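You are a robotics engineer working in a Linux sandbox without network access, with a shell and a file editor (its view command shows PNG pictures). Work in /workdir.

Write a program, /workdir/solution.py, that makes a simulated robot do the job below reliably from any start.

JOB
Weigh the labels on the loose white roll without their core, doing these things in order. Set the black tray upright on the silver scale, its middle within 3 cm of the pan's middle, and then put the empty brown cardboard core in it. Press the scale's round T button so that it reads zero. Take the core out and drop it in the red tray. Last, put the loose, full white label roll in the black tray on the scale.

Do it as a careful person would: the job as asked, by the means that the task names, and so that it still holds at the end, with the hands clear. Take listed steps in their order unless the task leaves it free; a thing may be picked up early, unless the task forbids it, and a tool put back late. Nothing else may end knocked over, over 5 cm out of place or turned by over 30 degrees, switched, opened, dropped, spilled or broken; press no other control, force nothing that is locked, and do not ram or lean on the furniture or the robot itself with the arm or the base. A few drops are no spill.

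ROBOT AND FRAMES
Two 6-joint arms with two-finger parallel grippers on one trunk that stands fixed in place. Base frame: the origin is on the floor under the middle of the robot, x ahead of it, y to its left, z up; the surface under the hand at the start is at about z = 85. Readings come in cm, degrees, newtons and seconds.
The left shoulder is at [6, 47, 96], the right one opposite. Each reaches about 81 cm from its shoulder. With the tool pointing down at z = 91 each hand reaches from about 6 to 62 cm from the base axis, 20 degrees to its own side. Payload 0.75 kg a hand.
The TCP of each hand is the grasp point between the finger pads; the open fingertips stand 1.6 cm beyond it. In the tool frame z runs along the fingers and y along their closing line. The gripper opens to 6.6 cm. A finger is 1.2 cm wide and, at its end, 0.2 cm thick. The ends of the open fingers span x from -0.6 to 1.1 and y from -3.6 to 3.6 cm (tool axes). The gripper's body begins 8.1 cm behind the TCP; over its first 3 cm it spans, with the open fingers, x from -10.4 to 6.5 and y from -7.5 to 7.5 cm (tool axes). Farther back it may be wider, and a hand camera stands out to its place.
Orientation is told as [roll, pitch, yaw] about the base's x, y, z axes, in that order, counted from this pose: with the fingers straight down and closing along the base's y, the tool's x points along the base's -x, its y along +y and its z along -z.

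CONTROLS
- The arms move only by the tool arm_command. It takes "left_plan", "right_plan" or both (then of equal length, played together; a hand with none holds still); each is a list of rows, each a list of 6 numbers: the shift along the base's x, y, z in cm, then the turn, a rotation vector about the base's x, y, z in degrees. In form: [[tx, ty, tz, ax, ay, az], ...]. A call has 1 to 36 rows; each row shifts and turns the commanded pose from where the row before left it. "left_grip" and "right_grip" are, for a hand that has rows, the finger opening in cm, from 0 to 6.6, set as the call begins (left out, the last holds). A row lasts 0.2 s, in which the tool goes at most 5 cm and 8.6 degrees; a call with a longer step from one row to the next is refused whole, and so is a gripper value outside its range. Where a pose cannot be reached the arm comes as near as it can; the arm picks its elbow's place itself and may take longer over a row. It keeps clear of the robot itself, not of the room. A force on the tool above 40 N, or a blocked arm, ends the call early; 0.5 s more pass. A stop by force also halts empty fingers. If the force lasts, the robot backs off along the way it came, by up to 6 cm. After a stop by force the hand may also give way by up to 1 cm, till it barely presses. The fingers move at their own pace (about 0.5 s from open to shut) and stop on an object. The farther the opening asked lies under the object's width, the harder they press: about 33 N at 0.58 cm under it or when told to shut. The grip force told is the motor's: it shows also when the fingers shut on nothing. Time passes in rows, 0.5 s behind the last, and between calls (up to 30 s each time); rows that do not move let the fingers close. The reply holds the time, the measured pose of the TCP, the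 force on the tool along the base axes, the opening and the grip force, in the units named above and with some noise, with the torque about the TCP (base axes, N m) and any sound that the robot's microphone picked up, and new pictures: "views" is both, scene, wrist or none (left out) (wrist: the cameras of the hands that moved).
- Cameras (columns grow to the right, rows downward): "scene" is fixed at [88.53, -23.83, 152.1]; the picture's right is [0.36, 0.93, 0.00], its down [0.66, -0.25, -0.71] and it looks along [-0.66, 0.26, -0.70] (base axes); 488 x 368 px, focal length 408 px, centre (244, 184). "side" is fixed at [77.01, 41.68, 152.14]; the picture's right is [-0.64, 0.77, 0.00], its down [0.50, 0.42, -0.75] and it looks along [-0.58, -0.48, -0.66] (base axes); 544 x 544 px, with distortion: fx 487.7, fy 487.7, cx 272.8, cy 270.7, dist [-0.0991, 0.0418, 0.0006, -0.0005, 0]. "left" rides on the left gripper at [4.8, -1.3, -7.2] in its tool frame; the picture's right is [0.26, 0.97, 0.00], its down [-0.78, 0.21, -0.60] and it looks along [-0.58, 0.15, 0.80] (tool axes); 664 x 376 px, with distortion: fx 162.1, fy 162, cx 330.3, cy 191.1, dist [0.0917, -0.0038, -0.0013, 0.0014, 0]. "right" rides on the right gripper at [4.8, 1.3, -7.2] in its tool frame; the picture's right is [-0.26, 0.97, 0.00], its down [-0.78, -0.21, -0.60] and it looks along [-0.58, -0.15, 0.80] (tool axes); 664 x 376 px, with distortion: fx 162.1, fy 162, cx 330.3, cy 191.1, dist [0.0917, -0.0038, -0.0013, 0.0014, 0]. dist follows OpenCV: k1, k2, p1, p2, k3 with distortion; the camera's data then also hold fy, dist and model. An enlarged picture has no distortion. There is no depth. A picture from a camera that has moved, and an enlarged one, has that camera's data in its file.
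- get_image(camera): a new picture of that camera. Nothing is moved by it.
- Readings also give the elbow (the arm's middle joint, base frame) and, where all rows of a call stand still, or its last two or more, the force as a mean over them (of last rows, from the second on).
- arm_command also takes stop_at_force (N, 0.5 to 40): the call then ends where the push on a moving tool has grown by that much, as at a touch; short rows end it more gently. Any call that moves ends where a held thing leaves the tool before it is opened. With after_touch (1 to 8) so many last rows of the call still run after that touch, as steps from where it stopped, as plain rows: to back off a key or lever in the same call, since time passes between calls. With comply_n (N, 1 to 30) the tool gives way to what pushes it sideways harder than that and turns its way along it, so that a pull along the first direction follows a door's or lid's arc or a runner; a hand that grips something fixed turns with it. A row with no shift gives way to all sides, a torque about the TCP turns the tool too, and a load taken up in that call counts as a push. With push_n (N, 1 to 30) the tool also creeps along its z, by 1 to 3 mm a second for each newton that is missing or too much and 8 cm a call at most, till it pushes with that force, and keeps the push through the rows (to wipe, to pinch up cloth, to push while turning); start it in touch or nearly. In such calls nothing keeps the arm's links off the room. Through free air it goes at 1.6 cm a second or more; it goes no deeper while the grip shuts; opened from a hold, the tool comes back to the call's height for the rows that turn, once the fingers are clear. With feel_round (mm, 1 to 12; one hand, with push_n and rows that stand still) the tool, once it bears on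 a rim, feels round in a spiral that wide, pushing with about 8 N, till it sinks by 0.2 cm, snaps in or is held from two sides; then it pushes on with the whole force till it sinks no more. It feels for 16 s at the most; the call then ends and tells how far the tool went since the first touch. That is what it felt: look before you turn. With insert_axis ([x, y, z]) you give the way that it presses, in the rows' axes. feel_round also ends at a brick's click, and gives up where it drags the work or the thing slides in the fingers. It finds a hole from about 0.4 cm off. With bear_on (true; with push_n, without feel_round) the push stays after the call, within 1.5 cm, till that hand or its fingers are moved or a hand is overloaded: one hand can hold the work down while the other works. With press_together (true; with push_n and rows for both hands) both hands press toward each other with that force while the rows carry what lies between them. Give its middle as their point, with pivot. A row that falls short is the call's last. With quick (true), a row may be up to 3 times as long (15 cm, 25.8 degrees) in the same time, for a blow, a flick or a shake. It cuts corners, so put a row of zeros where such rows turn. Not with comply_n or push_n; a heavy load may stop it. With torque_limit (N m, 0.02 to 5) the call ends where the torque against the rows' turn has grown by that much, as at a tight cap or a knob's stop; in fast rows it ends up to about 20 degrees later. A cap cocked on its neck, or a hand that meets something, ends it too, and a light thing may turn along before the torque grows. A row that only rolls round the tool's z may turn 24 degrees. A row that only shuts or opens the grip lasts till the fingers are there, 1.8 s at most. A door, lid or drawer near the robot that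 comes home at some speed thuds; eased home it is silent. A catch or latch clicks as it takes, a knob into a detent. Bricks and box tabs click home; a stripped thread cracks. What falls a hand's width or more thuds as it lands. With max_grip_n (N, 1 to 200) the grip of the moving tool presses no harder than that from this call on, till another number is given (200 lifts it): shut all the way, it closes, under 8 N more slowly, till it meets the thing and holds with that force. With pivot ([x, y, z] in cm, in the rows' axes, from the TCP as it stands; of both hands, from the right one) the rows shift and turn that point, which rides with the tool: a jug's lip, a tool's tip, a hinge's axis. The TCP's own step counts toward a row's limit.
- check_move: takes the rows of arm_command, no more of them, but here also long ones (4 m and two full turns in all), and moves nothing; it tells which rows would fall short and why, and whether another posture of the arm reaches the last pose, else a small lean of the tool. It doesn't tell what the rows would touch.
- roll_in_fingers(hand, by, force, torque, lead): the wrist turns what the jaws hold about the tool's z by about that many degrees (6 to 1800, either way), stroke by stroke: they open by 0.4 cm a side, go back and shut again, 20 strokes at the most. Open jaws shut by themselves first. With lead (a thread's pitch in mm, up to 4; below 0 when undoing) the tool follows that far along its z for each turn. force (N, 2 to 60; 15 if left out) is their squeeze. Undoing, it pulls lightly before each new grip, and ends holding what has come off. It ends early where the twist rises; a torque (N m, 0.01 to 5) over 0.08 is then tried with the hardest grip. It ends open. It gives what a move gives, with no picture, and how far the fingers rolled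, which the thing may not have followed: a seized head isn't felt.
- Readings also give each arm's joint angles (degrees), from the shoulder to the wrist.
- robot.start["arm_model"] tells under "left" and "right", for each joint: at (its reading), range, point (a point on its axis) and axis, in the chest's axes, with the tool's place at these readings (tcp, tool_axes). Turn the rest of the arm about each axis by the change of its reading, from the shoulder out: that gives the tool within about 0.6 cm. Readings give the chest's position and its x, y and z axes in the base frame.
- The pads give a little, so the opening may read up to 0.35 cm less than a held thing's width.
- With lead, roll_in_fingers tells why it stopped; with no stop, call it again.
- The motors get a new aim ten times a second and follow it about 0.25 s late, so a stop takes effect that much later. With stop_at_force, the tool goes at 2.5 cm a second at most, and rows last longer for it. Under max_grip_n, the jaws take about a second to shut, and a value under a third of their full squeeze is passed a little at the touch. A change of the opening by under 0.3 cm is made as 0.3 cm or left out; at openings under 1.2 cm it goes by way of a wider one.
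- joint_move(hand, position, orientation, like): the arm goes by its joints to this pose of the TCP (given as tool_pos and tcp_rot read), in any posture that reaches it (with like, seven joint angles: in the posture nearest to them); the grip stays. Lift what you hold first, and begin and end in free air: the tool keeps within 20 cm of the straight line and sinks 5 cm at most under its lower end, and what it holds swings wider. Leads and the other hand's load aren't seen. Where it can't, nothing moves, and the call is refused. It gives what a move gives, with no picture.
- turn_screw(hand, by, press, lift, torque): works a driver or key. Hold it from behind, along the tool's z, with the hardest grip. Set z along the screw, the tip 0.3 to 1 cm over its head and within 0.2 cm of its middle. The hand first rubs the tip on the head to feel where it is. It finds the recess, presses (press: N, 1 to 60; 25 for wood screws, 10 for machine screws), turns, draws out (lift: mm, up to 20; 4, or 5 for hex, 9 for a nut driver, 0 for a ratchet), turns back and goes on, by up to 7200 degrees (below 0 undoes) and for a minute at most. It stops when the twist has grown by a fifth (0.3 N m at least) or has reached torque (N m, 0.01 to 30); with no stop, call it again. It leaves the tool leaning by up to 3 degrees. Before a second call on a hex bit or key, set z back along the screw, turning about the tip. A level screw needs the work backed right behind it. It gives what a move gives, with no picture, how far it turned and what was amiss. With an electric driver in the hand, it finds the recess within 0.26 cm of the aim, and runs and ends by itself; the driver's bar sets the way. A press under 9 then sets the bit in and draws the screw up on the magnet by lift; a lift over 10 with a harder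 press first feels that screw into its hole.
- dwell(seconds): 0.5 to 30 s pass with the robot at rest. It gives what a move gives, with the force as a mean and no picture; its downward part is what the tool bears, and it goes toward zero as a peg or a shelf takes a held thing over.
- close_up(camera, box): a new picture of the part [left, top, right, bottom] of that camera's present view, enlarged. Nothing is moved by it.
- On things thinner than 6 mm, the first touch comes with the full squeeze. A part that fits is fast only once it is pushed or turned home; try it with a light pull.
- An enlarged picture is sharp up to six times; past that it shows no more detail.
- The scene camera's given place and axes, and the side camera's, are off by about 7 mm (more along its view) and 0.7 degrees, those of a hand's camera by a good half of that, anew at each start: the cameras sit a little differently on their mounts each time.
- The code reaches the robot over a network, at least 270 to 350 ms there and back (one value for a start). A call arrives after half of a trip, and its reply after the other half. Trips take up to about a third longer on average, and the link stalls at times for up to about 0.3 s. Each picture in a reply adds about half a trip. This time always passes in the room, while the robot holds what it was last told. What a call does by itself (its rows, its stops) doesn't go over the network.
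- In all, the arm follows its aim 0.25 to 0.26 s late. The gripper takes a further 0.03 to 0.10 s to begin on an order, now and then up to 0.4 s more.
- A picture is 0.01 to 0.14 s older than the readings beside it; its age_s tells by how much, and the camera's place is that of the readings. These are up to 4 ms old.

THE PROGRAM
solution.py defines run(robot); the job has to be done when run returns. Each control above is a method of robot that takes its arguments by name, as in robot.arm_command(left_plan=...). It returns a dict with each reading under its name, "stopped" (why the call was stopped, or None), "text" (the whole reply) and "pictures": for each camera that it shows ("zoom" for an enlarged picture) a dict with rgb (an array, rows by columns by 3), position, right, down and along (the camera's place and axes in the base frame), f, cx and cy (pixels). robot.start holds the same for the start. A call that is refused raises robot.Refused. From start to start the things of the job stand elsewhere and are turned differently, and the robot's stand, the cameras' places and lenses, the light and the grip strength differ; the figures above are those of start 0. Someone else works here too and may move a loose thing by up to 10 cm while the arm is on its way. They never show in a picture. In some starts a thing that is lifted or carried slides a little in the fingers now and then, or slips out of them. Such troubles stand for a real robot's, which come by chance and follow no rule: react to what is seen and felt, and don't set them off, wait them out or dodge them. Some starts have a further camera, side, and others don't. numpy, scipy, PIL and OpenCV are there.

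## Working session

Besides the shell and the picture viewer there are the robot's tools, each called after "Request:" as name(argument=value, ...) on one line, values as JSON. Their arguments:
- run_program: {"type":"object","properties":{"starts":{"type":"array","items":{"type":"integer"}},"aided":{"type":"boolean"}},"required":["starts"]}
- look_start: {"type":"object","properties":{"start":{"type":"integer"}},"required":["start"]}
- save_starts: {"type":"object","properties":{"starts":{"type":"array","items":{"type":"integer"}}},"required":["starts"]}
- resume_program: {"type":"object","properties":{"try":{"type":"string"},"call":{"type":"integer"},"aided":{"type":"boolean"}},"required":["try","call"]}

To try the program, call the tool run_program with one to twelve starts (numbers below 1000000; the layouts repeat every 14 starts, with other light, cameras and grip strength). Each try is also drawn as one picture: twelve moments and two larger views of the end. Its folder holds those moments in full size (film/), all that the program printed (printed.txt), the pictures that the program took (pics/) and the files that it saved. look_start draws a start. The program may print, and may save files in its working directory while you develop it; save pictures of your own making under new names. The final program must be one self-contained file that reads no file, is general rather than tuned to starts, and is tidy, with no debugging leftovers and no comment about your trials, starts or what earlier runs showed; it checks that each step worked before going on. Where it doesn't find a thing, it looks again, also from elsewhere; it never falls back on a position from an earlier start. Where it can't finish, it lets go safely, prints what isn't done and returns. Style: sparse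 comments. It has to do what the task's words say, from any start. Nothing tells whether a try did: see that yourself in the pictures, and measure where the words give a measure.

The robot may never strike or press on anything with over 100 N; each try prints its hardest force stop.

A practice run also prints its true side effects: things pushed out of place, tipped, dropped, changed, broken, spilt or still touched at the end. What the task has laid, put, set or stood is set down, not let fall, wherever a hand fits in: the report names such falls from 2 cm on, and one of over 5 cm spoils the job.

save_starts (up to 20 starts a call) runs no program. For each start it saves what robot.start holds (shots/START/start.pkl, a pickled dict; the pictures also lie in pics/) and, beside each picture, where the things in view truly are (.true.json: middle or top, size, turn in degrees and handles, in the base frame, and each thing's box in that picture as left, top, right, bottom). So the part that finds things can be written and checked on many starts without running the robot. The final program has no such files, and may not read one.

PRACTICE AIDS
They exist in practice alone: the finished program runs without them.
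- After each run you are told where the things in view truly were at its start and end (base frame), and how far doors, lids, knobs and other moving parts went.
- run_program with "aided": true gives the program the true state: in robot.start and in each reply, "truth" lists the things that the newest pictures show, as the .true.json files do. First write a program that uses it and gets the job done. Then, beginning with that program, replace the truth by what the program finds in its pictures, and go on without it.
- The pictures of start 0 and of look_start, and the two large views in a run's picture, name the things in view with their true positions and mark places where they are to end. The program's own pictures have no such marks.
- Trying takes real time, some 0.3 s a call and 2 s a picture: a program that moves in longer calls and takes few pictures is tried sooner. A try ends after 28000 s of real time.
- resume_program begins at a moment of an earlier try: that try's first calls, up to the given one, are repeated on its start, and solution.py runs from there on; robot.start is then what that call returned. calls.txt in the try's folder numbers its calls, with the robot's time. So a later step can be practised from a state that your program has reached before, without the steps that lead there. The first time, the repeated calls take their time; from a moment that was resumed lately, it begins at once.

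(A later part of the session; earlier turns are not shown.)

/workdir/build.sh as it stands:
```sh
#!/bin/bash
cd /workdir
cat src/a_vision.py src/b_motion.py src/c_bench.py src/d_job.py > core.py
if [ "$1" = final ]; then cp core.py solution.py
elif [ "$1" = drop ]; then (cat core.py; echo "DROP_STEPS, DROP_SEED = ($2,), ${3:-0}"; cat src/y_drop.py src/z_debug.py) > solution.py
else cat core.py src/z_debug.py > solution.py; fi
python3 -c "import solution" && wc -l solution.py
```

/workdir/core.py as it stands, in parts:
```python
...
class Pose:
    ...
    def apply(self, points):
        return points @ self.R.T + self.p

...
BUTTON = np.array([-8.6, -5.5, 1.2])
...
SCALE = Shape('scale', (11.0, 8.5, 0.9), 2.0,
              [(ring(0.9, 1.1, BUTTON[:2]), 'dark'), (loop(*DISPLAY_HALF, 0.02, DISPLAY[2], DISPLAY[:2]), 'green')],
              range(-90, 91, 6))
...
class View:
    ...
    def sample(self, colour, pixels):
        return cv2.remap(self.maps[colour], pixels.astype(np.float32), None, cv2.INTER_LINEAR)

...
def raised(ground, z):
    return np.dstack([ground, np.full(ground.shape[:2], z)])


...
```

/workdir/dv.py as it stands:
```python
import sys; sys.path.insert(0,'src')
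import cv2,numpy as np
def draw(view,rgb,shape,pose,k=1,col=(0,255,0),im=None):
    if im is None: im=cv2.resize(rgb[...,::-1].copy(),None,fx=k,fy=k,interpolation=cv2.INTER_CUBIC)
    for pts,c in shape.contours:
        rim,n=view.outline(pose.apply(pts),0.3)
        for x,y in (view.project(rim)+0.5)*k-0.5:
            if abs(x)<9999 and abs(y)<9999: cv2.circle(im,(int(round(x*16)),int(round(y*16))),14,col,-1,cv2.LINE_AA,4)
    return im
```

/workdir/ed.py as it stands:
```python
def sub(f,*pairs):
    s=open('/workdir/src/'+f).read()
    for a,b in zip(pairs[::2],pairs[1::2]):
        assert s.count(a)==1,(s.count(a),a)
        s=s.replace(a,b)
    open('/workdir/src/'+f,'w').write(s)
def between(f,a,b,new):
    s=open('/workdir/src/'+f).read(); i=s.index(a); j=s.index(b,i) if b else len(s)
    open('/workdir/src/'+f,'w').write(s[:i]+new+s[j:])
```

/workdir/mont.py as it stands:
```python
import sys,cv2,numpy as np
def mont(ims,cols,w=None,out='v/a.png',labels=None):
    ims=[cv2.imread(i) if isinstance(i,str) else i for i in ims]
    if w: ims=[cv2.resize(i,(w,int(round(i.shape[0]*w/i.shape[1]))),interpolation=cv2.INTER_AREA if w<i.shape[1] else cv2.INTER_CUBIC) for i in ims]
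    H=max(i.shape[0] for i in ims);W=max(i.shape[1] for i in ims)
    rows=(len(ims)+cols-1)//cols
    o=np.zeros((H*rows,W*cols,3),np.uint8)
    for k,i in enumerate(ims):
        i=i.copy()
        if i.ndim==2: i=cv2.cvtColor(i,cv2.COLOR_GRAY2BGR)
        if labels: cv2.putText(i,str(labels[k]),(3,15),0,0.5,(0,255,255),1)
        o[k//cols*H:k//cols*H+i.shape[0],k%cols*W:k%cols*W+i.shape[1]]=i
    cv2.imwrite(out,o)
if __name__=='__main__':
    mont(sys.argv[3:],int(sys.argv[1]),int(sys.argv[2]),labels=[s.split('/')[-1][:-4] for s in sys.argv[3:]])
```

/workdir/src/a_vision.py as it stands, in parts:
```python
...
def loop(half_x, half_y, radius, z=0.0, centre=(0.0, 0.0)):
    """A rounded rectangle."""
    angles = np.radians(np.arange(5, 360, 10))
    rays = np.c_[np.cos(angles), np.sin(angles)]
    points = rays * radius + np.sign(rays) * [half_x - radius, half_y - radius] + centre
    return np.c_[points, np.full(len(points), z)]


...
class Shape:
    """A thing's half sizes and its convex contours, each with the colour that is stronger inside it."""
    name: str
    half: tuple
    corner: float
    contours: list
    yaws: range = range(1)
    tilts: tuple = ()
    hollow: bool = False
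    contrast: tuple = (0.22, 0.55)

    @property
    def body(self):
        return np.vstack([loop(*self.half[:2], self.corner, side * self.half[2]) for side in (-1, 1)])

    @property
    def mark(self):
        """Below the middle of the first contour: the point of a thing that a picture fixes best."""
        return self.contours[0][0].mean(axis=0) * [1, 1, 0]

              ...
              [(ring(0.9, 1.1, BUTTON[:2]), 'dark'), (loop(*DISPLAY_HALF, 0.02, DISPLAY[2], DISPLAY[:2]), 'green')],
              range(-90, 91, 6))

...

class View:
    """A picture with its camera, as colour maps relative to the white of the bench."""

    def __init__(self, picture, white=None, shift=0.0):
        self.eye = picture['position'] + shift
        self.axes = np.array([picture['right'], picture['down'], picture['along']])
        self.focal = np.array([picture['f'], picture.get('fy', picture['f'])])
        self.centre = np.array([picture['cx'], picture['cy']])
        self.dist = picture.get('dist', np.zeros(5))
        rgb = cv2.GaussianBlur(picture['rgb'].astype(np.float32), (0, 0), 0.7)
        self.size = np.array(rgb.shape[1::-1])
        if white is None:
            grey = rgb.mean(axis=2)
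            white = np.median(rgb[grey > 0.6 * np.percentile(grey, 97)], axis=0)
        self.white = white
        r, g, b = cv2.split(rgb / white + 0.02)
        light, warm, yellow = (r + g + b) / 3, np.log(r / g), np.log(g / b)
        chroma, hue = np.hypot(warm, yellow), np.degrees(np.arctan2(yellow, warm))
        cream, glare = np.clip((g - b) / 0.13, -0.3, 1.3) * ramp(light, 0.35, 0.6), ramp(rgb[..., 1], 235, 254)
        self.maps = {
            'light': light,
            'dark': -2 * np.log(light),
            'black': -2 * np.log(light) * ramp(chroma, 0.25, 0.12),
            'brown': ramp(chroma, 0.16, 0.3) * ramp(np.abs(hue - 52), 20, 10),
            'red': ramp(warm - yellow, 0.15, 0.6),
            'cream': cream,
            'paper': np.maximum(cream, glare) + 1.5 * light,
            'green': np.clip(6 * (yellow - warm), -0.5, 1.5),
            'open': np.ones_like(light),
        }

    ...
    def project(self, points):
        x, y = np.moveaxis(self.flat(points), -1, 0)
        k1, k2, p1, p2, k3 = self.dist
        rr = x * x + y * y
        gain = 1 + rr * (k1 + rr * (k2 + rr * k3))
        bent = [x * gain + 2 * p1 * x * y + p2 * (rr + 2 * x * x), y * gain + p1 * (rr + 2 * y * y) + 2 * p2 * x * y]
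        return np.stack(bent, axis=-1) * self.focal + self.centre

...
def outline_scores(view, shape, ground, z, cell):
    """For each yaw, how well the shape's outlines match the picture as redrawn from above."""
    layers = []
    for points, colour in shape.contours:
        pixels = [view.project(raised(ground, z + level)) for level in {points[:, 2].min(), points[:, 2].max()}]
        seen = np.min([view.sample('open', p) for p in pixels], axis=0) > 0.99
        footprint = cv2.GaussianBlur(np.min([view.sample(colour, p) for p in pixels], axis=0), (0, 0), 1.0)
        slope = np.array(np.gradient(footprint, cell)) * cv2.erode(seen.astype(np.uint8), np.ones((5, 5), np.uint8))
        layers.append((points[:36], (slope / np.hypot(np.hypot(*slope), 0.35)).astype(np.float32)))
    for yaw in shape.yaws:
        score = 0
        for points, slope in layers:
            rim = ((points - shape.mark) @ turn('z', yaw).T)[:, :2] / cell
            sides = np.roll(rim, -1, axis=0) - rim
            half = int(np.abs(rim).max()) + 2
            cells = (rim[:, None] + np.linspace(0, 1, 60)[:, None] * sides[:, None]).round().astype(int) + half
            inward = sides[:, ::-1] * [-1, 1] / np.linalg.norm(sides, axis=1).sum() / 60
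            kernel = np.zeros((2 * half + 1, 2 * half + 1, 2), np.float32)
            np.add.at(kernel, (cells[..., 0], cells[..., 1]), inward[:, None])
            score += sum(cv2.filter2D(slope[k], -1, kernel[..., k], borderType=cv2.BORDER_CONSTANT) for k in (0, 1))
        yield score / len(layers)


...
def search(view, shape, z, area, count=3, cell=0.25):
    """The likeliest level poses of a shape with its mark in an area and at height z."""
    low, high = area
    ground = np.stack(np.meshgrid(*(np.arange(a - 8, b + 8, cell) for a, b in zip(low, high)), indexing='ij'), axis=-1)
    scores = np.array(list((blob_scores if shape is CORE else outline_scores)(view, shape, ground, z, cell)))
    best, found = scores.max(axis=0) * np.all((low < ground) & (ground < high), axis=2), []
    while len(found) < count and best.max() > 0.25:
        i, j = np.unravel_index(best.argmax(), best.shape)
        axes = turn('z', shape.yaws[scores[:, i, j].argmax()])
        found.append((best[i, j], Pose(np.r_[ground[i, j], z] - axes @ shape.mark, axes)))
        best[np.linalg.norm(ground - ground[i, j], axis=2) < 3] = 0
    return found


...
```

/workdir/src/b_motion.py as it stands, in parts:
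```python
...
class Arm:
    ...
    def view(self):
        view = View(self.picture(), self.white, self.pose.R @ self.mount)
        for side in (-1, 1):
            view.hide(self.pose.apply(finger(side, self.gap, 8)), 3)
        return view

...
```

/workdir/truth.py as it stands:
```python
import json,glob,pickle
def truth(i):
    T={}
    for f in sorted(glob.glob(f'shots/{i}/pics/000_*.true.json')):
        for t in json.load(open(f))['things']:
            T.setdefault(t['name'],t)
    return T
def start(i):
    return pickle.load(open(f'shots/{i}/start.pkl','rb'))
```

View /workdir/v/a.png

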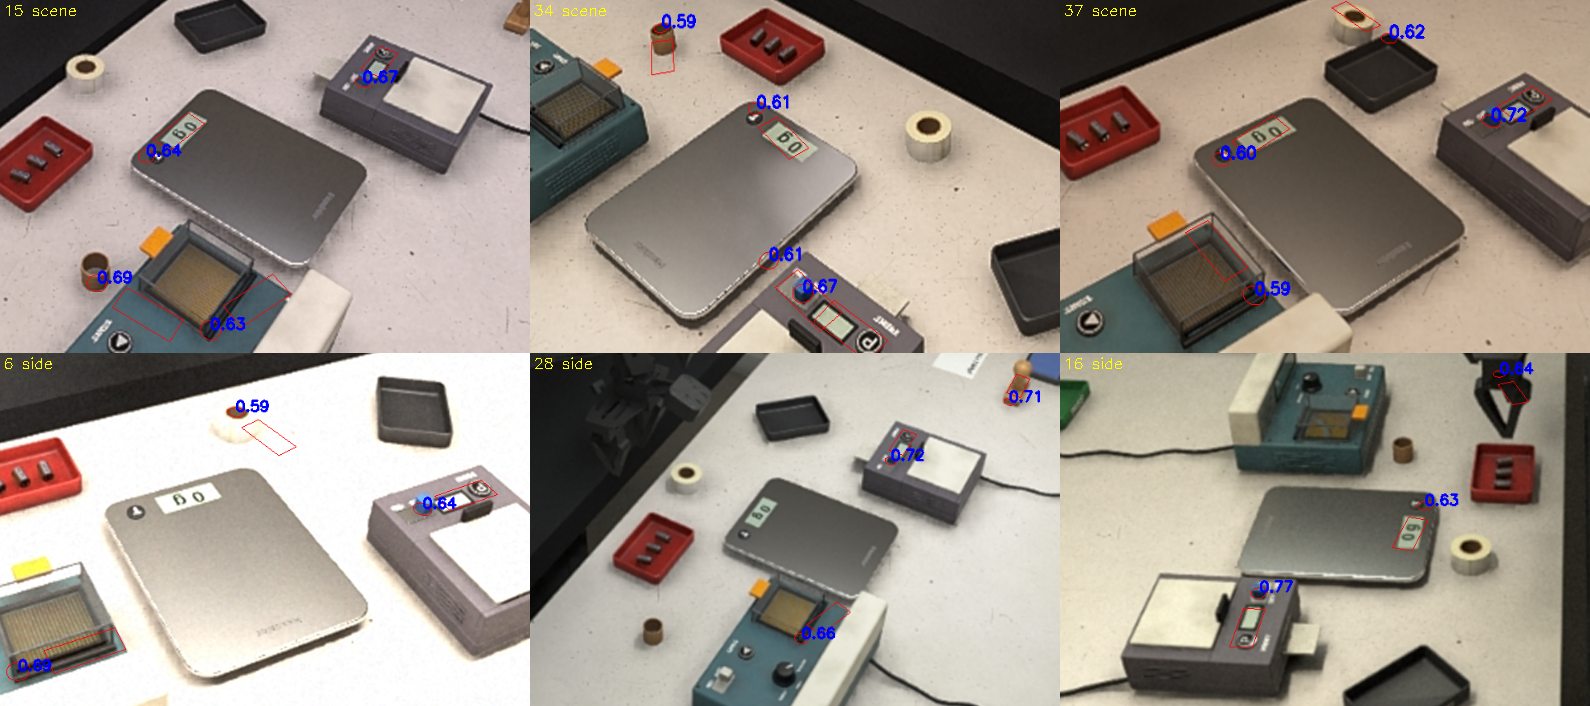

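```bash
cd /workdir; python3 - <<'E'
from ed import *
sub('a_vision.py',"""    contrast: tuple = (0.22, 0.55)
""","""    contrast: tuple = (0.22, 0.55)
    hints: tuple = ()
""",
"""              range(-90, 91, 6))""","""              range(-90, 91, 6), hints=((loop(11.0, 8.5, 2.0, 0.5), 'dark'),))""",
"    for points, colour in shape.contours:\n        pixels = [view.project(raised","    for points, colour in (*shape.contours, *shape.hints):\n        pixels = [view.project(raised",
"best.max() > 0.25","best.max() > 0.2",
"""        if white is None:
            grey = rgb.mean(axis=2)
            white = np.median(rgb[grey > 0.6 * np.percentile(grey, 97)], axis=0)
        self.white = white
        r, g, b = cv2.split(rgb / white + 0.02)
""","""        self.white = white_of(rgb) if white is None else white
        r, g, b = cv2.split(rgb / self.white + 0.02)
""",
"""class View:""","""def white_of(rgb):
    \"\"\"The colour of the bench: the brightness of the bright pixels, with the tint of those that are not clipped.\"\"\"
    grey = rgb.mean(axis=2)
    bright = rgb[grey > 0.6 * np.percentile(grey, 97)]
    tint = np.median(bright[bright.max(axis=1) <= max(245, np.percentile(bright.max(axis=1), 10))], axis=0)
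    return tint / tint.mean() * np.median(bright.mean(axis=1))


class View:""",
'''    """A thing's half sizes and its convex contours, each with the colour that is stronger inside it."""''',
'''    """A thing's half sizes and its convex contours, each with the colour that is stronger inside it.

    Yaws and tilts are the poses to try; hints are further contours that only help to search.
    """''')
E
./build.sh; time python3 t21.py 0,255
```

```text
1049 solution.py
0 black tray | scene rank>0 [] lost [] true [0.9  0.96] false [0.63 0.79] | side rank>0 [] lost [] true [0.93 0.96] false [0.64 0.81]
0 red tray | scene rank>0 [] lost [] true [0.86 0.93] false [0.39 0.5 ] | side rank>0 [] lost [] true [0.88 0.93] false [0.36 0.49]
0 core | scene rank>0 [1, 2, 3, 9, 10, 11] lost [] true [0.55 0.92] false [0.83 0.98] | side rank>0 [1, 3, 5, 9, 13, 20] lost [] true [0.4  0.98] false [0.84 0.92]
0 label roll | scene rank>0 [] lost [] true [0.96 0.97] false [0.52 0.82] | side rank>0 [6] lost [] true [0.95 0.97] false [0.51 0.76]
0 scale | scene rank>0 [22, 39] lost [] true [0.52 0.62] false [0.48 0.59] | side rank>0 [7, 14, 15, 19, 27, 31] lost [6, 11] true [0.52 0.6 ] false [0.5 0.6]
255 black tray | scene rank>0 [] lost [] true [0.9  0.96] false [0.61 0.79] | side rank>0 [] lost [] true [0.93 0.96] false [0.64 0.81]
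255 red tray | scene rank>0 [] lost [] true [0.86 0.93] false [0.39 0.5 ] | side rank>0 [] lost [] true [0.88 0.93] false [0.36 0.49]
255 core | scene rank>0 [1, 2, 9, 11, 12, 15] lost [] true [0.59 0.94] false [0.82 0.96] | side rank>0 [1, 3, 5, 9, 13, 22] lost [] true [0.39 0.98] false [0.82 0.91]
255 label roll | scene rank>0 [] lost [] true [0.77 0.96] false [0.51 0.66] | side rank>0 [6] lost [] true [0.73 0.96] false [0.51 0.73]
255 scale | scene rank>0 [13, 35, 59] lost [16, 22, 39] true [0.41 0.61] false [0.48 0.59] | side rank>0 [7, 14, 15, 19, 27, 31] lost [6, 11] true [0.51 0.61] false [0.5 0.6]
real	7m52.725s
user	13m0.552s
sys	0m4.552s
```

```bash
cd /workdir; python3 - <<'E'
from an import *
from truth import *
print(truth(0)['parts scale'])
I=[]
for i,cam in [(0,'scene'),(22,'scene'),(39,'scene'),(6,'side'),(11,'side')]:
    v=View(start(i)['pictures'][cam]); c=np.array(truth(i)['parts scale']['centre'])
    P=search(v,SCALE,85.9,(c[:2]+BUTTON[:2]-3,c[:2]+BUTTON[:2]+3),1)[0][1]
    g=np.stack(np.meshgrid(np.arange(-15,15,.1),np.arange(-13,13,.1),indexing='ij'),-1)
    row=[]
    for z in (0.9,-0.9):
        row.append(v.sample('dark',v.project(P.apply(raised(g,z)))))
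    for m in (row[0],np.minimum(*row)):
        im=cv2.cvtColor(np.clip(200-m*80,0,255).astype(np.uint8),cv2.COLOR_GRAY2BGR)
        cv2.polylines(im,[((loop(11,8.5,2)[:,1::-1]+[13,15])*10).astype(np.int32)],True,(0,0,255),1); I.append(im)
cv2.imwrite('v/a.png',np.vstack([np.hstack(I[::2]),np.hstack(I[1::2])]))
E
```

```text
{'name': 'parts scale', 'centre': [53.0, 0.0, 85.9], 'size': [17.0, 22.0, 1.8], 'yaw': -90.0, 'tilt': 0, 'foot_top_z': [85.0, 86.8], 'box': [234, 185, 304, 257]}
```

View /workdir/v/a.png

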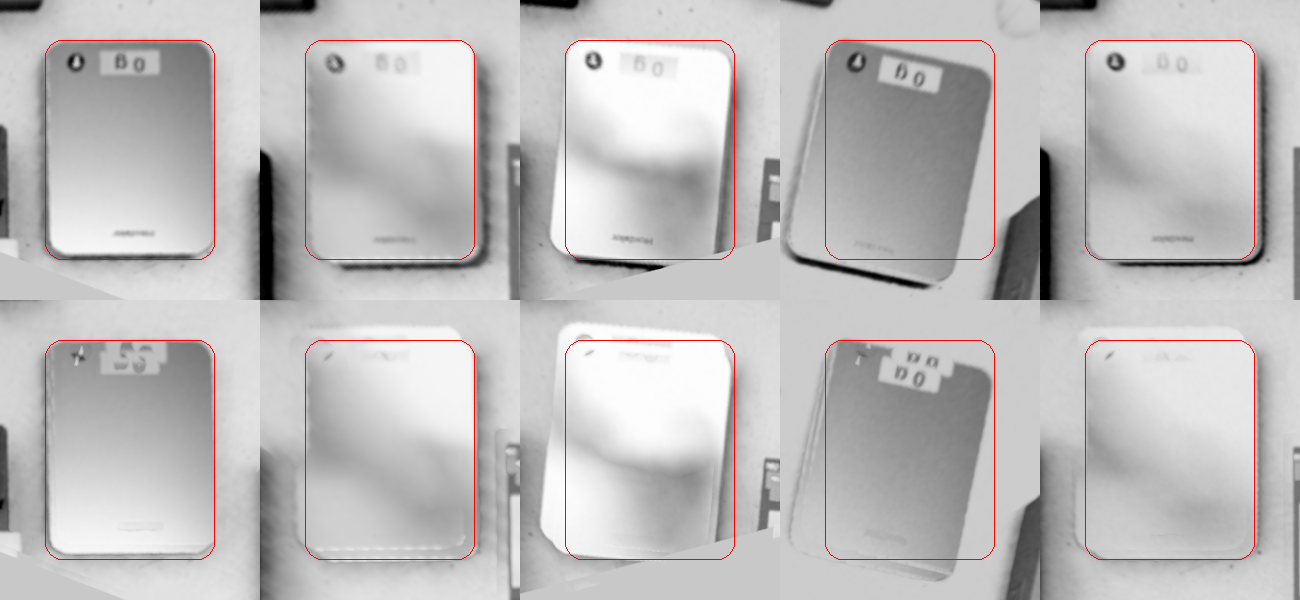

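```bash
cd /workdir && cat build.sh && wc -l src/*.py && cat src/a_vision.py
```

```text
#!/bin/bash
cd /workdir
cat src/a_vision.py src/b_motion.py src/c_bench.py src/d_job.py > core.py
if [ "$1" = final ]; then cp core.py solution.py
elif [ "$1" = drop ]; then (cat core.py; echo "DROP_STEPS, DROP_SEED = ($2,), ${3:-0}"; cat src/y_drop.py src/z_debug.py) > solution.py
else cat core.py src/z_debug.py > solution.py; fi
python3 -c "import solution" && wc -l solution.py
  375 src/a_vision.py
  144 src/b_motion.py
  196 src/c_bench.py
  272 src/d_job.py
   22 src/y_drop.py
   62 src/z_debug.py
 1071 total
"""Tare a scale with a tray and an empty core, then weigh the full label roll in that tray.

Lengths are in cm and angles in degrees.
"""
from collections import namedtuple
from dataclasses import dataclass, field

import cv2
import numpy as np
from scipy.spatial.transform import Rotation

TABLE = 85.0
TRAY_FLOOR = 0.35
WALL = 0.25
UP = np.array([0.0, 0.0, 1.0])
BENCH = (np.array([14.0, -46.0]), np.array([70.0, 46.0]))


# Geometry

def turn(axes, angles):
    return Rotation.from_euler(axes, angles, degrees=True).as_matrix()


def heading(angle):
    return np.array([np.cos(np.radians(angle)), np.sin(np.radians(angle)), 0.0])


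def bearing(vector):
    return np.degrees(np.arctan2(vector[1], vector[0]))


def wrap(angle, period=360.0):
    return (angle + period / 2) % period - period / 2


def apart(a, b):
    return float(np.linalg.norm((a - b)[:2]))


def ramp(value, low, high):
    return np.clip((value - low) / (high - low), 0, 1)


@dataclass
class Pose:
    p: np.ndarray
    R: np.ndarray = field(default_factory=lambda: np.eye(3))

    def __matmul__(self, other):
        return Pose(self.apply(other.p), self.R @ other.R)

    def apply(self, points):
        return points @ self.R.T + self.p

    def inverse(self):
        return Pose(-self.p @ self.R, self.R.T)

    def shifted(self, shift):
        return Pose(self.p + shift, self.R)

    def stepped(self, step):
        return Pose(self.p + step[:3], Rotation.from_rotvec(step[3:], degrees=True).as_matrix() @ self.R)

    def step_to(self, other):
        return np.r_[other.p - self.p, Rotation.from_matrix(other.R @ self.R.T).as_rotvec(degrees=True)]

    @property
    def yaw(self):
        return bearing(self.R[:, 0])

    @property
    def tilt(self):
        return np.degrees(np.arccos(min(1.0, abs(self.R[2, 2]))))


def loop(half_x, half_y, radius, z=0.0, centre=(0.0, 0.0)):
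    """A rounded rectangle."""
    angles = np.radians(np.arange(5, 360, 10))
    rays = np.c_[np.cos(angles), np.sin(angles)]
    points = rays * radius + np.sign(rays) * [half_x - radius, half_y - radius] + centre
    return np.c_[points, np.full(len(points), z)]


def ring(radius, z, centre=(0.0, 0.0)):
    return loop(radius, radius, radius, z, centre)


def cylinder(radius, half_height):
    return np.vstack([ring(radius, half_height), ring(radius, -half_height)])


def finger(side, opening, length):
    """Corners, in the tool frame, of the wedge that ends a finger."""
    return np.array([[x, side * (opening / 2 + y), 1.6 - up] for up in (0, length)
                     for x in (-0.25 - 0.17 * up, 0.73 + 0.2 * up) for y in (0, 0.22 + 0.43 * up)])


@dataclass(eq=False)
class Shape:
    """A thing's half sizes and its convex contours, each with the colour that is stronger inside it.

    Yaws and tilts are the poses to try; hints are further contours that only help to search.
    """
    name: str
    half: tuple
    corner: float
    contours: list
    yaws: range = range(1)
    tilts: tuple = ()
    hollow: bool = False
    contrast: tuple = (0.22, 0.55)
    hints: tuple = ()

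    @property
    def body(self):
        return np.vstack([loop(*self.half[:2], self.corner, side * self.half[2]) for side in (-1, 1)])

    @property
    def mark(self):
        """Below the middle of the first contour: the point of a thing that a picture fixes best."""
        return self.contours[0][0].mean(axis=0) * [1, 1, 0]

    def beyond(self, pose, points):
        """How far points lie outside the footprint; negative within it."""
        q = np.abs((points - pose.p) @ turn('z', pose.yaw))[..., :2] - self.half[:2] + self.corner
        return np.linalg.norm(np.maximum(q, 0), axis=-1) + np.minimum(q.max(axis=-1), 0) - self.corner

    def distance(self, pose, points):
        across, above = self.beyond(pose, points), points[..., 2] - pose.p[2] - self.half[2]
        if self.hollow:
            across = np.maximum(across, -across - WALL)
        return np.hypot(np.maximum(across, 0), np.maximum(above, 0)) + np.minimum(np.maximum(across, above), 0)


BUTTON = np.array([-8.6, -5.5, 1.2])
DISPLAY = np.array([-8.6, 0.0, 0.95])
DISPLAY_HALF = np.array([1.22, 3.0])
PAN = np.array([1.8, 0.0, 0.9])
TRAY_HULL = np.vstack([loop(5.5, 4.0, 0.8, 1.0), loop(5.35, 3.85, 0.8, -0.95)])

TRAY = Shape('black tray', (5.5, 4.0, 1.1), 0.8, [(TRAY_HULL, 'black')], range(0, 180, 10), (12,), hollow=True,
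             contrast=(0.8, 1.35))
BIN = Shape('red tray', (5.5, 4.0, 1.1), 0.8, [(TRAY_HULL, 'red')], range(0, 180, 10), hollow=True)
CORE = Shape('core', (1.39, 1.39, 1.3), 1.39, [(cylinder(1.39, 1.3), 'brown')], tilts=(40, 85))
ROLL = Shape('label roll', (2.4, 2.4, 1.3), 2.4, [(ring(2.4, 1.3), 'paper'), (ring(1.25, 1.3), 'dark')], tilts=(25,))
SCALE = Shape('scale', (11.0, 8.5, 0.9), 2.0,
              [(ring(0.9, 1.1, BUTTON[:2]), 'dark'), (loop(*DISPLAY_HALF, 0.02, DISPLAY[2], DISPLAY[:2]), 'green')],
              range(-90, 91, 6), hints=((loop(11.0, 8.5, 2.0, 0.5), 'dark'),))


# Pictures

def white_of(rgb):
    """The colour of the bench: the brightness of the bright pixels, with the tint of those that are not clipped."""
    grey = rgb.mean(axis=2)
    bright = rgb[grey > 0.6 * np.percentile(grey, 97)]
    tint = np.median(bright[bright.max(axis=1) <= max(245, np.percentile(bright.max(axis=1), 10))], axis=0)
    return tint / tint.mean() * np.median(bright.mean(axis=1))


class View:
    """A picture with its camera, as colour maps relative to the white of the bench."""

    def __init__(self, picture, white=None, shift=0.0):
        self.eye = picture['position'] + shift
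        self.axes = np.array([picture['right'], picture['down'], picture['along']])
        self.focal = np.array([picture['f'], picture.get('fy', picture['f'])])
        self.centre = np.array([picture['cx'], picture['cy']])
        self.dist = picture.get('dist', np.zeros(5))
        rgb = cv2.GaussianBlur(picture['rgb'].astype(np.float32), (0, 0), 0.7)
        self.size = np.array(rgb.shape[1::-1])
        self.white = white_of(rgb) if white is None else white
        r, g, b = cv2.split(rgb / self.white + 0.02)
        light, warm, yellow = (r + g + b) / 3, np.log(r / g), np.log(g / b)
        chroma, hue = np.hypot(warm, yellow), np.degrees(np.arctan2(yellow, warm))
        cream, glare = np.clip((g - b) / 0.13, -0.3, 1.3) * ramp(light, 0.35, 0.6), ramp(rgb[..., 1], 235, 254)
        self.maps = {
            'light': light,
            'dark': -2 * np.log(light),
            'black': -2 * np.log(light) * ramp(chroma, 0.25, 0.12),
            'brown': ramp(chroma, 0.16, 0.3) * ramp(np.abs(hue - 52), 20, 10),
            'red': ramp(warm - yellow, 0.15, 0.6),
            'cream': cream,
            'paper': np.maximum(cream, glare) + 1.5 * light,
            'green': np.clip(6 * (yellow - warm), -0.5, 1.5),
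            'open': np.ones_like(light),
        }

    def flat(self, points):
        local = (points - self.eye) @ self.axes.T
        return local[..., :2] / np.maximum(local[..., 2:], 0.3 * np.linalg.norm(local, axis=-1, keepdims=True))

    def project(self, points):
        x, y = np.moveaxis(self.flat(points), -1, 0)
        k1, k2, p1, p2, k3 = self.dist
        rr = x * x + y * y
        gain = 1 + rr * (k1 + rr * (k2 + rr * k3))
        bent = [x * gain + 2 * p1 * x * y + p2 * (rr + 2 * x * x), y * gain + p1 * (rr + 2 * y * y) + 2 * p2 * x * y]
        return np.stack(bent, axis=-1) * self.focal + self.centre

    def sample(self, colour, pixels):
        return cv2.remap(self.maps[colour], pixels.astype(np.float32), None, cv2.INTER_LINEAR)

    def grain(self, points):
        """Pixels to the centimetre at these points."""
        return self.focal[0] / np.maximum((points - self.eye) @ self.axes[2], 2.0)

    def at_height(self, point, z):
        return self.eye + (point - self.eye) * (z - self.eye[2]) / (point[2] - self.eye[2])

    def outline(self, points, spacing):
        """Evenly spaced points on the silhouette of a convex body, and their outward normals in the picture."""
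        hull = points[cv2.convexHull(self.flat(points).astype(np.float32), returnPoints=False)[:, 0]]
        hull = np.vstack([hull, hull[:1]])
        arc = np.r_[0, np.cumsum(np.linalg.norm(np.diff(hull, axis=0), axis=1))]
        stops = np.arange(spacing / 2, arc[-1], spacing)
        before, rim, after = (np.stack([np.interp((stops + d) % arc[-1], arc, c) for c in hull.T], axis=1)
                              for d in (-0.05, 0, 0.05))
        along = self.project(after) - self.project(before)
        along /= np.linalg.norm(along, axis=1, keepdims=True) + 1e-9
        return rim, along[:, ::-1] * [1, -1]

    def silhouette(self, points, grow=0):
        mask = np.zeros(self.size[::-1], np.uint8)
        corners = np.clip(self.project(self.outline(points, 0.3)[0]), -5000, 5000).round().astype(np.int32)
        cv2.fillPoly(mask, [corners], 1)
        return cv2.dilate(mask, np.ones((2 * grow + 1,) * 2, np.uint8)) > 0

    def hide(self, points, grow=2):
        self.maps['open'][self.silhouette(points, grow)] = 0


def raised(ground, z):
    return np.dstack([ground, np.full(ground.shape[:2], z)])


def outline_scores(view, shape, ground, z, cell):
    """For each yaw, how well the shape's outlines match the picture as redrawn from above."""
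    layers = []
    for points, colour in (*shape.contours, *shape.hints):
        pixels = [view.project(raised(ground, z + level)) for level in {points[:, 2].min(), points[:, 2].max()}]
        seen = np.min([view.sample('open', p) for p in pixels], axis=0) > 0.99
        footprint = cv2.GaussianBlur(np.min([view.sample(colour, p) for p in pixels], axis=0), (0, 0), 1.0)
        slope = np.array(np.gradient(footprint, cell)) * cv2.erode(seen.astype(np.uint8), np.ones((5, 5), np.uint8))
        layers.append((points[:36], (slope / np.hypot(np.hypot(*slope), 0.35)).astype(np.float32)))
    for yaw in shape.yaws:
        score = 0
        for points, slope in layers:
            rim = ((points - shape.mark) @ turn('z', yaw).T)[:, :2] / cell
            sides = np.roll(rim, -1, axis=0) - rim
            half = int(np.abs(rim).max()) + 2
            cells = (rim[:, None] + np.linspace(0, 1, 60)[:, None] * sides[:, None]).round().astype(int) + half
            inward = sides[:, ::-1] * [-1, 1] / np.linalg.norm(sides, axis=1).sum() / 60
            kernel = np.zeros((2 * half + 1, 2 * half + 1, 2), np.float32)
            np.add.at(kernel, (cells[..., 0], cells[..., 1]), inward[:, None])
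            score += sum(cv2.filter2D(slope[k], -1, kernel[..., k], borderType=cv2.BORDER_CONSTANT) for k in (0, 1))
        yield score / len(layers)


def blob_scores(view, shape, ground, z, cell):
    """How much the shape's colour stands out in a spot of its size, whichever way up it lies."""
    colour = view.sample(shape.contours[0][1], view.project(raised(ground, z)))
    spot, around = (cv2.GaussianBlur(colour, (0, 0), k * shape.half[0] / cell) for k in (0.6, 2.2))
    yield 1.5 * (spot - around)


def search(view, shape, z, area, count=3, cell=0.25):
    """The likeliest level poses of a shape with its mark in an area and at height z."""
    low, high = area
    ground = np.stack(np.meshgrid(*(np.arange(a - 8, b + 8, cell) for a, b in zip(low, high)), indexing='ij'), axis=-1)
    scores = np.array(list((blob_scores if shape is CORE else outline_scores)(view, shape, ground, z, cell)))
    best, found = scores.max(axis=0) * np.all((low < ground) & (ground < high), axis=2), []
    while len(found) < count and best.max() > 0.2:
        i, j = np.unravel_index(best.argmax(), best.shape)
        axes = turn('z', shape.yaws[scores[:, i, j].argmax()])
        found.append((best[i, j], Pose(np.r_[ground[i, j], z] - axes @ shape.mark, axes)))
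        best[np.linalg.norm(ground - ground[i, j], axis=2) < 3] = 0
    return found


def edges(view, rim, normals, colour, reach):
    """Per rim point: the pixel offset of the strongest edge along its normal, whether that edge is clear,
    whether the colour also differs on a wider scale, and whether the point is in sight."""
    grain = view.grain(rim)[:, None]
    pitch = np.maximum(reach * grain, 2.5) / 20
    steps = np.arange(-30, 31)
    pixels = view.project(rim)[:, None] + (steps * pitch)[..., None] * normals[:, None]
    profile = view.sample(colour, pixels)
    width = int(np.clip(np.median(np.maximum(0.1 * grain, 1.5) / pitch), 1, 10))
    kernel = np.float32([[1] * width + [0] + [-1] * width]) / width
    contrast = cv2.filter2D(profile, -1, kernel)[:, 10:-10]
    usable = cv2.erode(view.sample('open', pixels), np.ones((1, 2 * width + 1), np.uint8))[:, 10:-10] > 0.99
    pick = np.argmax(contrast * usable * (1 - 0.5 * (steps[10:-10] / 20) ** 2), axis=1)
    rows = np.arange(len(rim))
    near = np.clip(pick[:, None] + np.arange(-width, width + 1), 0, 40)
    peak = contrast[rows, pick]
    weight = np.maximum(contrast[rows[:, None], near] - 0.7 * peak[:, None], 1e-6)
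    offset = ((near * weight).sum(axis=1) / weight.sum(axis=1) - 20) * pitch[:, 0]
    shown = usable[:, 20] & usable[rows, pick]
    return offset, shown & (peak > 0.22), profile @ -np.sign(steps) / 30 > 0.2, shown


def fit(view, shape, guess, spread, reach=0.8):
    """Fit a shape's contours to the picture. Spread is the doubt in (place, height, tilt, yaw).

    Returns the pose and the share of the contours that the picture confirms.
    """
    place, height, tilt, yaw = spread
    prior = 1 / np.array([place, place, height, tilt, tilt, yaw]) ** 2
    pose = guess
    for span in reach * np.array([1, 0.7, 0.5, 0.35, 0.25, 0.25]):
        parts = []
        for points, colour in shape.contours:
            rim, normals = view.outline(pose.apply(points), np.ptp(points[:, 0]) / 25 + 0.05)
            parts.append((rim, normals, *edges(view, rim, normals, colour, span), np.full(len(rim), len(parts))))
        rim, normals, offset, clear, solid, shown, contour = map(np.concatenate, zip(*parts))
        if clear.sum() < 10:
            return guess, 0.0
        grain = view.grain(rim)
        local, pixels = pose.inverse().apply(rim), view.project(rim)
        jacobian = np.stack([((view.project(pose.stepped(0.01 * axis).apply(local)) - pixels) * normals).sum(axis=1)
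                             for axis in np.eye(6)], axis=1) / 0.01 / grain[:, None]
        miss, step = offset / grain, np.zeros(6)
        for _ in range(5):
            weight = clear / (1 + ((miss - jacobian @ step) / (0.25 * span)) ** 2) ** 2 * 8 / len(rim) / 0.025 ** 2
            step = np.linalg.solve(jacobian.T @ (weight[:, None] * jacobian) + np.diag(prior),
                                   jacobian.T @ (weight * miss) - prior * guess.step_to(pose))
        pose = pose.stepped(step)
    agrees = clear & solid & (np.abs(miss - jacobian @ step) < np.maximum(0.1, 0.8 / grain))
    counted = np.maximum(np.bincount(contour, shown), 0.7 * np.bincount(contour))
    return pose, float(np.mean(np.bincount(contour, agrees) / counted))


def best_of(fits):
    return max(fits, key=lambda found: found[1])


def standout(view, shape, pose):
    """How much more of its colour there is within a thing's silhouette than round it."""
    inner, near, far = (view.silhouette(pose.apply(shape.body * k)) & (view.maps['open'] > 0) for k in (0.85, 1.2, 1.6))
    colour = view.maps[shape.contours[0][1]]
    # The roll's hole is brown like the core, but it has cream labels round it.
    around = np.maximum(colour, view.maps['cream']) if shape is CORE else colour
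    return colour[inner].sum() / max(inner.sum(), 1) - around[far & ~near].sum() / max((far & ~near).sum(), 1)


def match(view, shape, guess, spread, reach=0.8):
    """Like fit, but a thing may also lean, and one of a single colour has to stand out by it."""
    pose, share = fit(view, shape, guess, spread, reach)
    if share < 0.6 and shape.tilts:
        starts = [Pose(guess.p, turn('zyz', [guess.yaw - way, tilt, way]))
                  for tilt in shape.tilts for way in range(0, 360, 45)]
        tilted, confirmed = best_of(fit(view, shape, start, (*spread[:2], 20, 10), reach) for start in starts)
        pose, share = best_of([(pose, share), (tilted, 0.85 * confirmed)])
    return pose, share * ramp(standout(view, shape, pose), *shape.contrast) if len(shape.contours) == 1 else share


def shows_zero(view, scale):
    """Whether the scale's display reads zero; None if it cannot be made out."""
    cell = 0.04
    up, along = np.meshgrid(*(np.arange(h - 0.15, 0.15 - h, -cell) for h in DISPLAY_HALF), indexing='ij')
    light = view.sample('light', view.project(scale.apply(DISPLAY + np.dstack([up, along, 0 * up]))))
    ink, paper = np.percentile(light, [3, 70])
    if ink > 0.7 * paper:
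        return None
    contours, tree = cv2.findContours((light < (ink + paper) / 2).astype(np.uint8), cv2.RETR_CCOMP,
                                      cv2.CHAIN_APPROX_SIMPLE)
    boxes = np.array([cv2.boundingRect(contour) for contour in contours]) * cell
    parents = tree[0, :, 3]
    glyphs = sorted(np.flatnonzero((parents < 0) & (boxes[:, 3] > 0.9)), key=lambda k: boxes[k, 0])
    if len(glyphs) < 2:
        return None
    width, height = boxes[glyphs[0], 2:]
    return bool(len(glyphs) == 2 and width < height and np.any(boxes[parents == glyphs[0], 3] > 0.55 * height))
```

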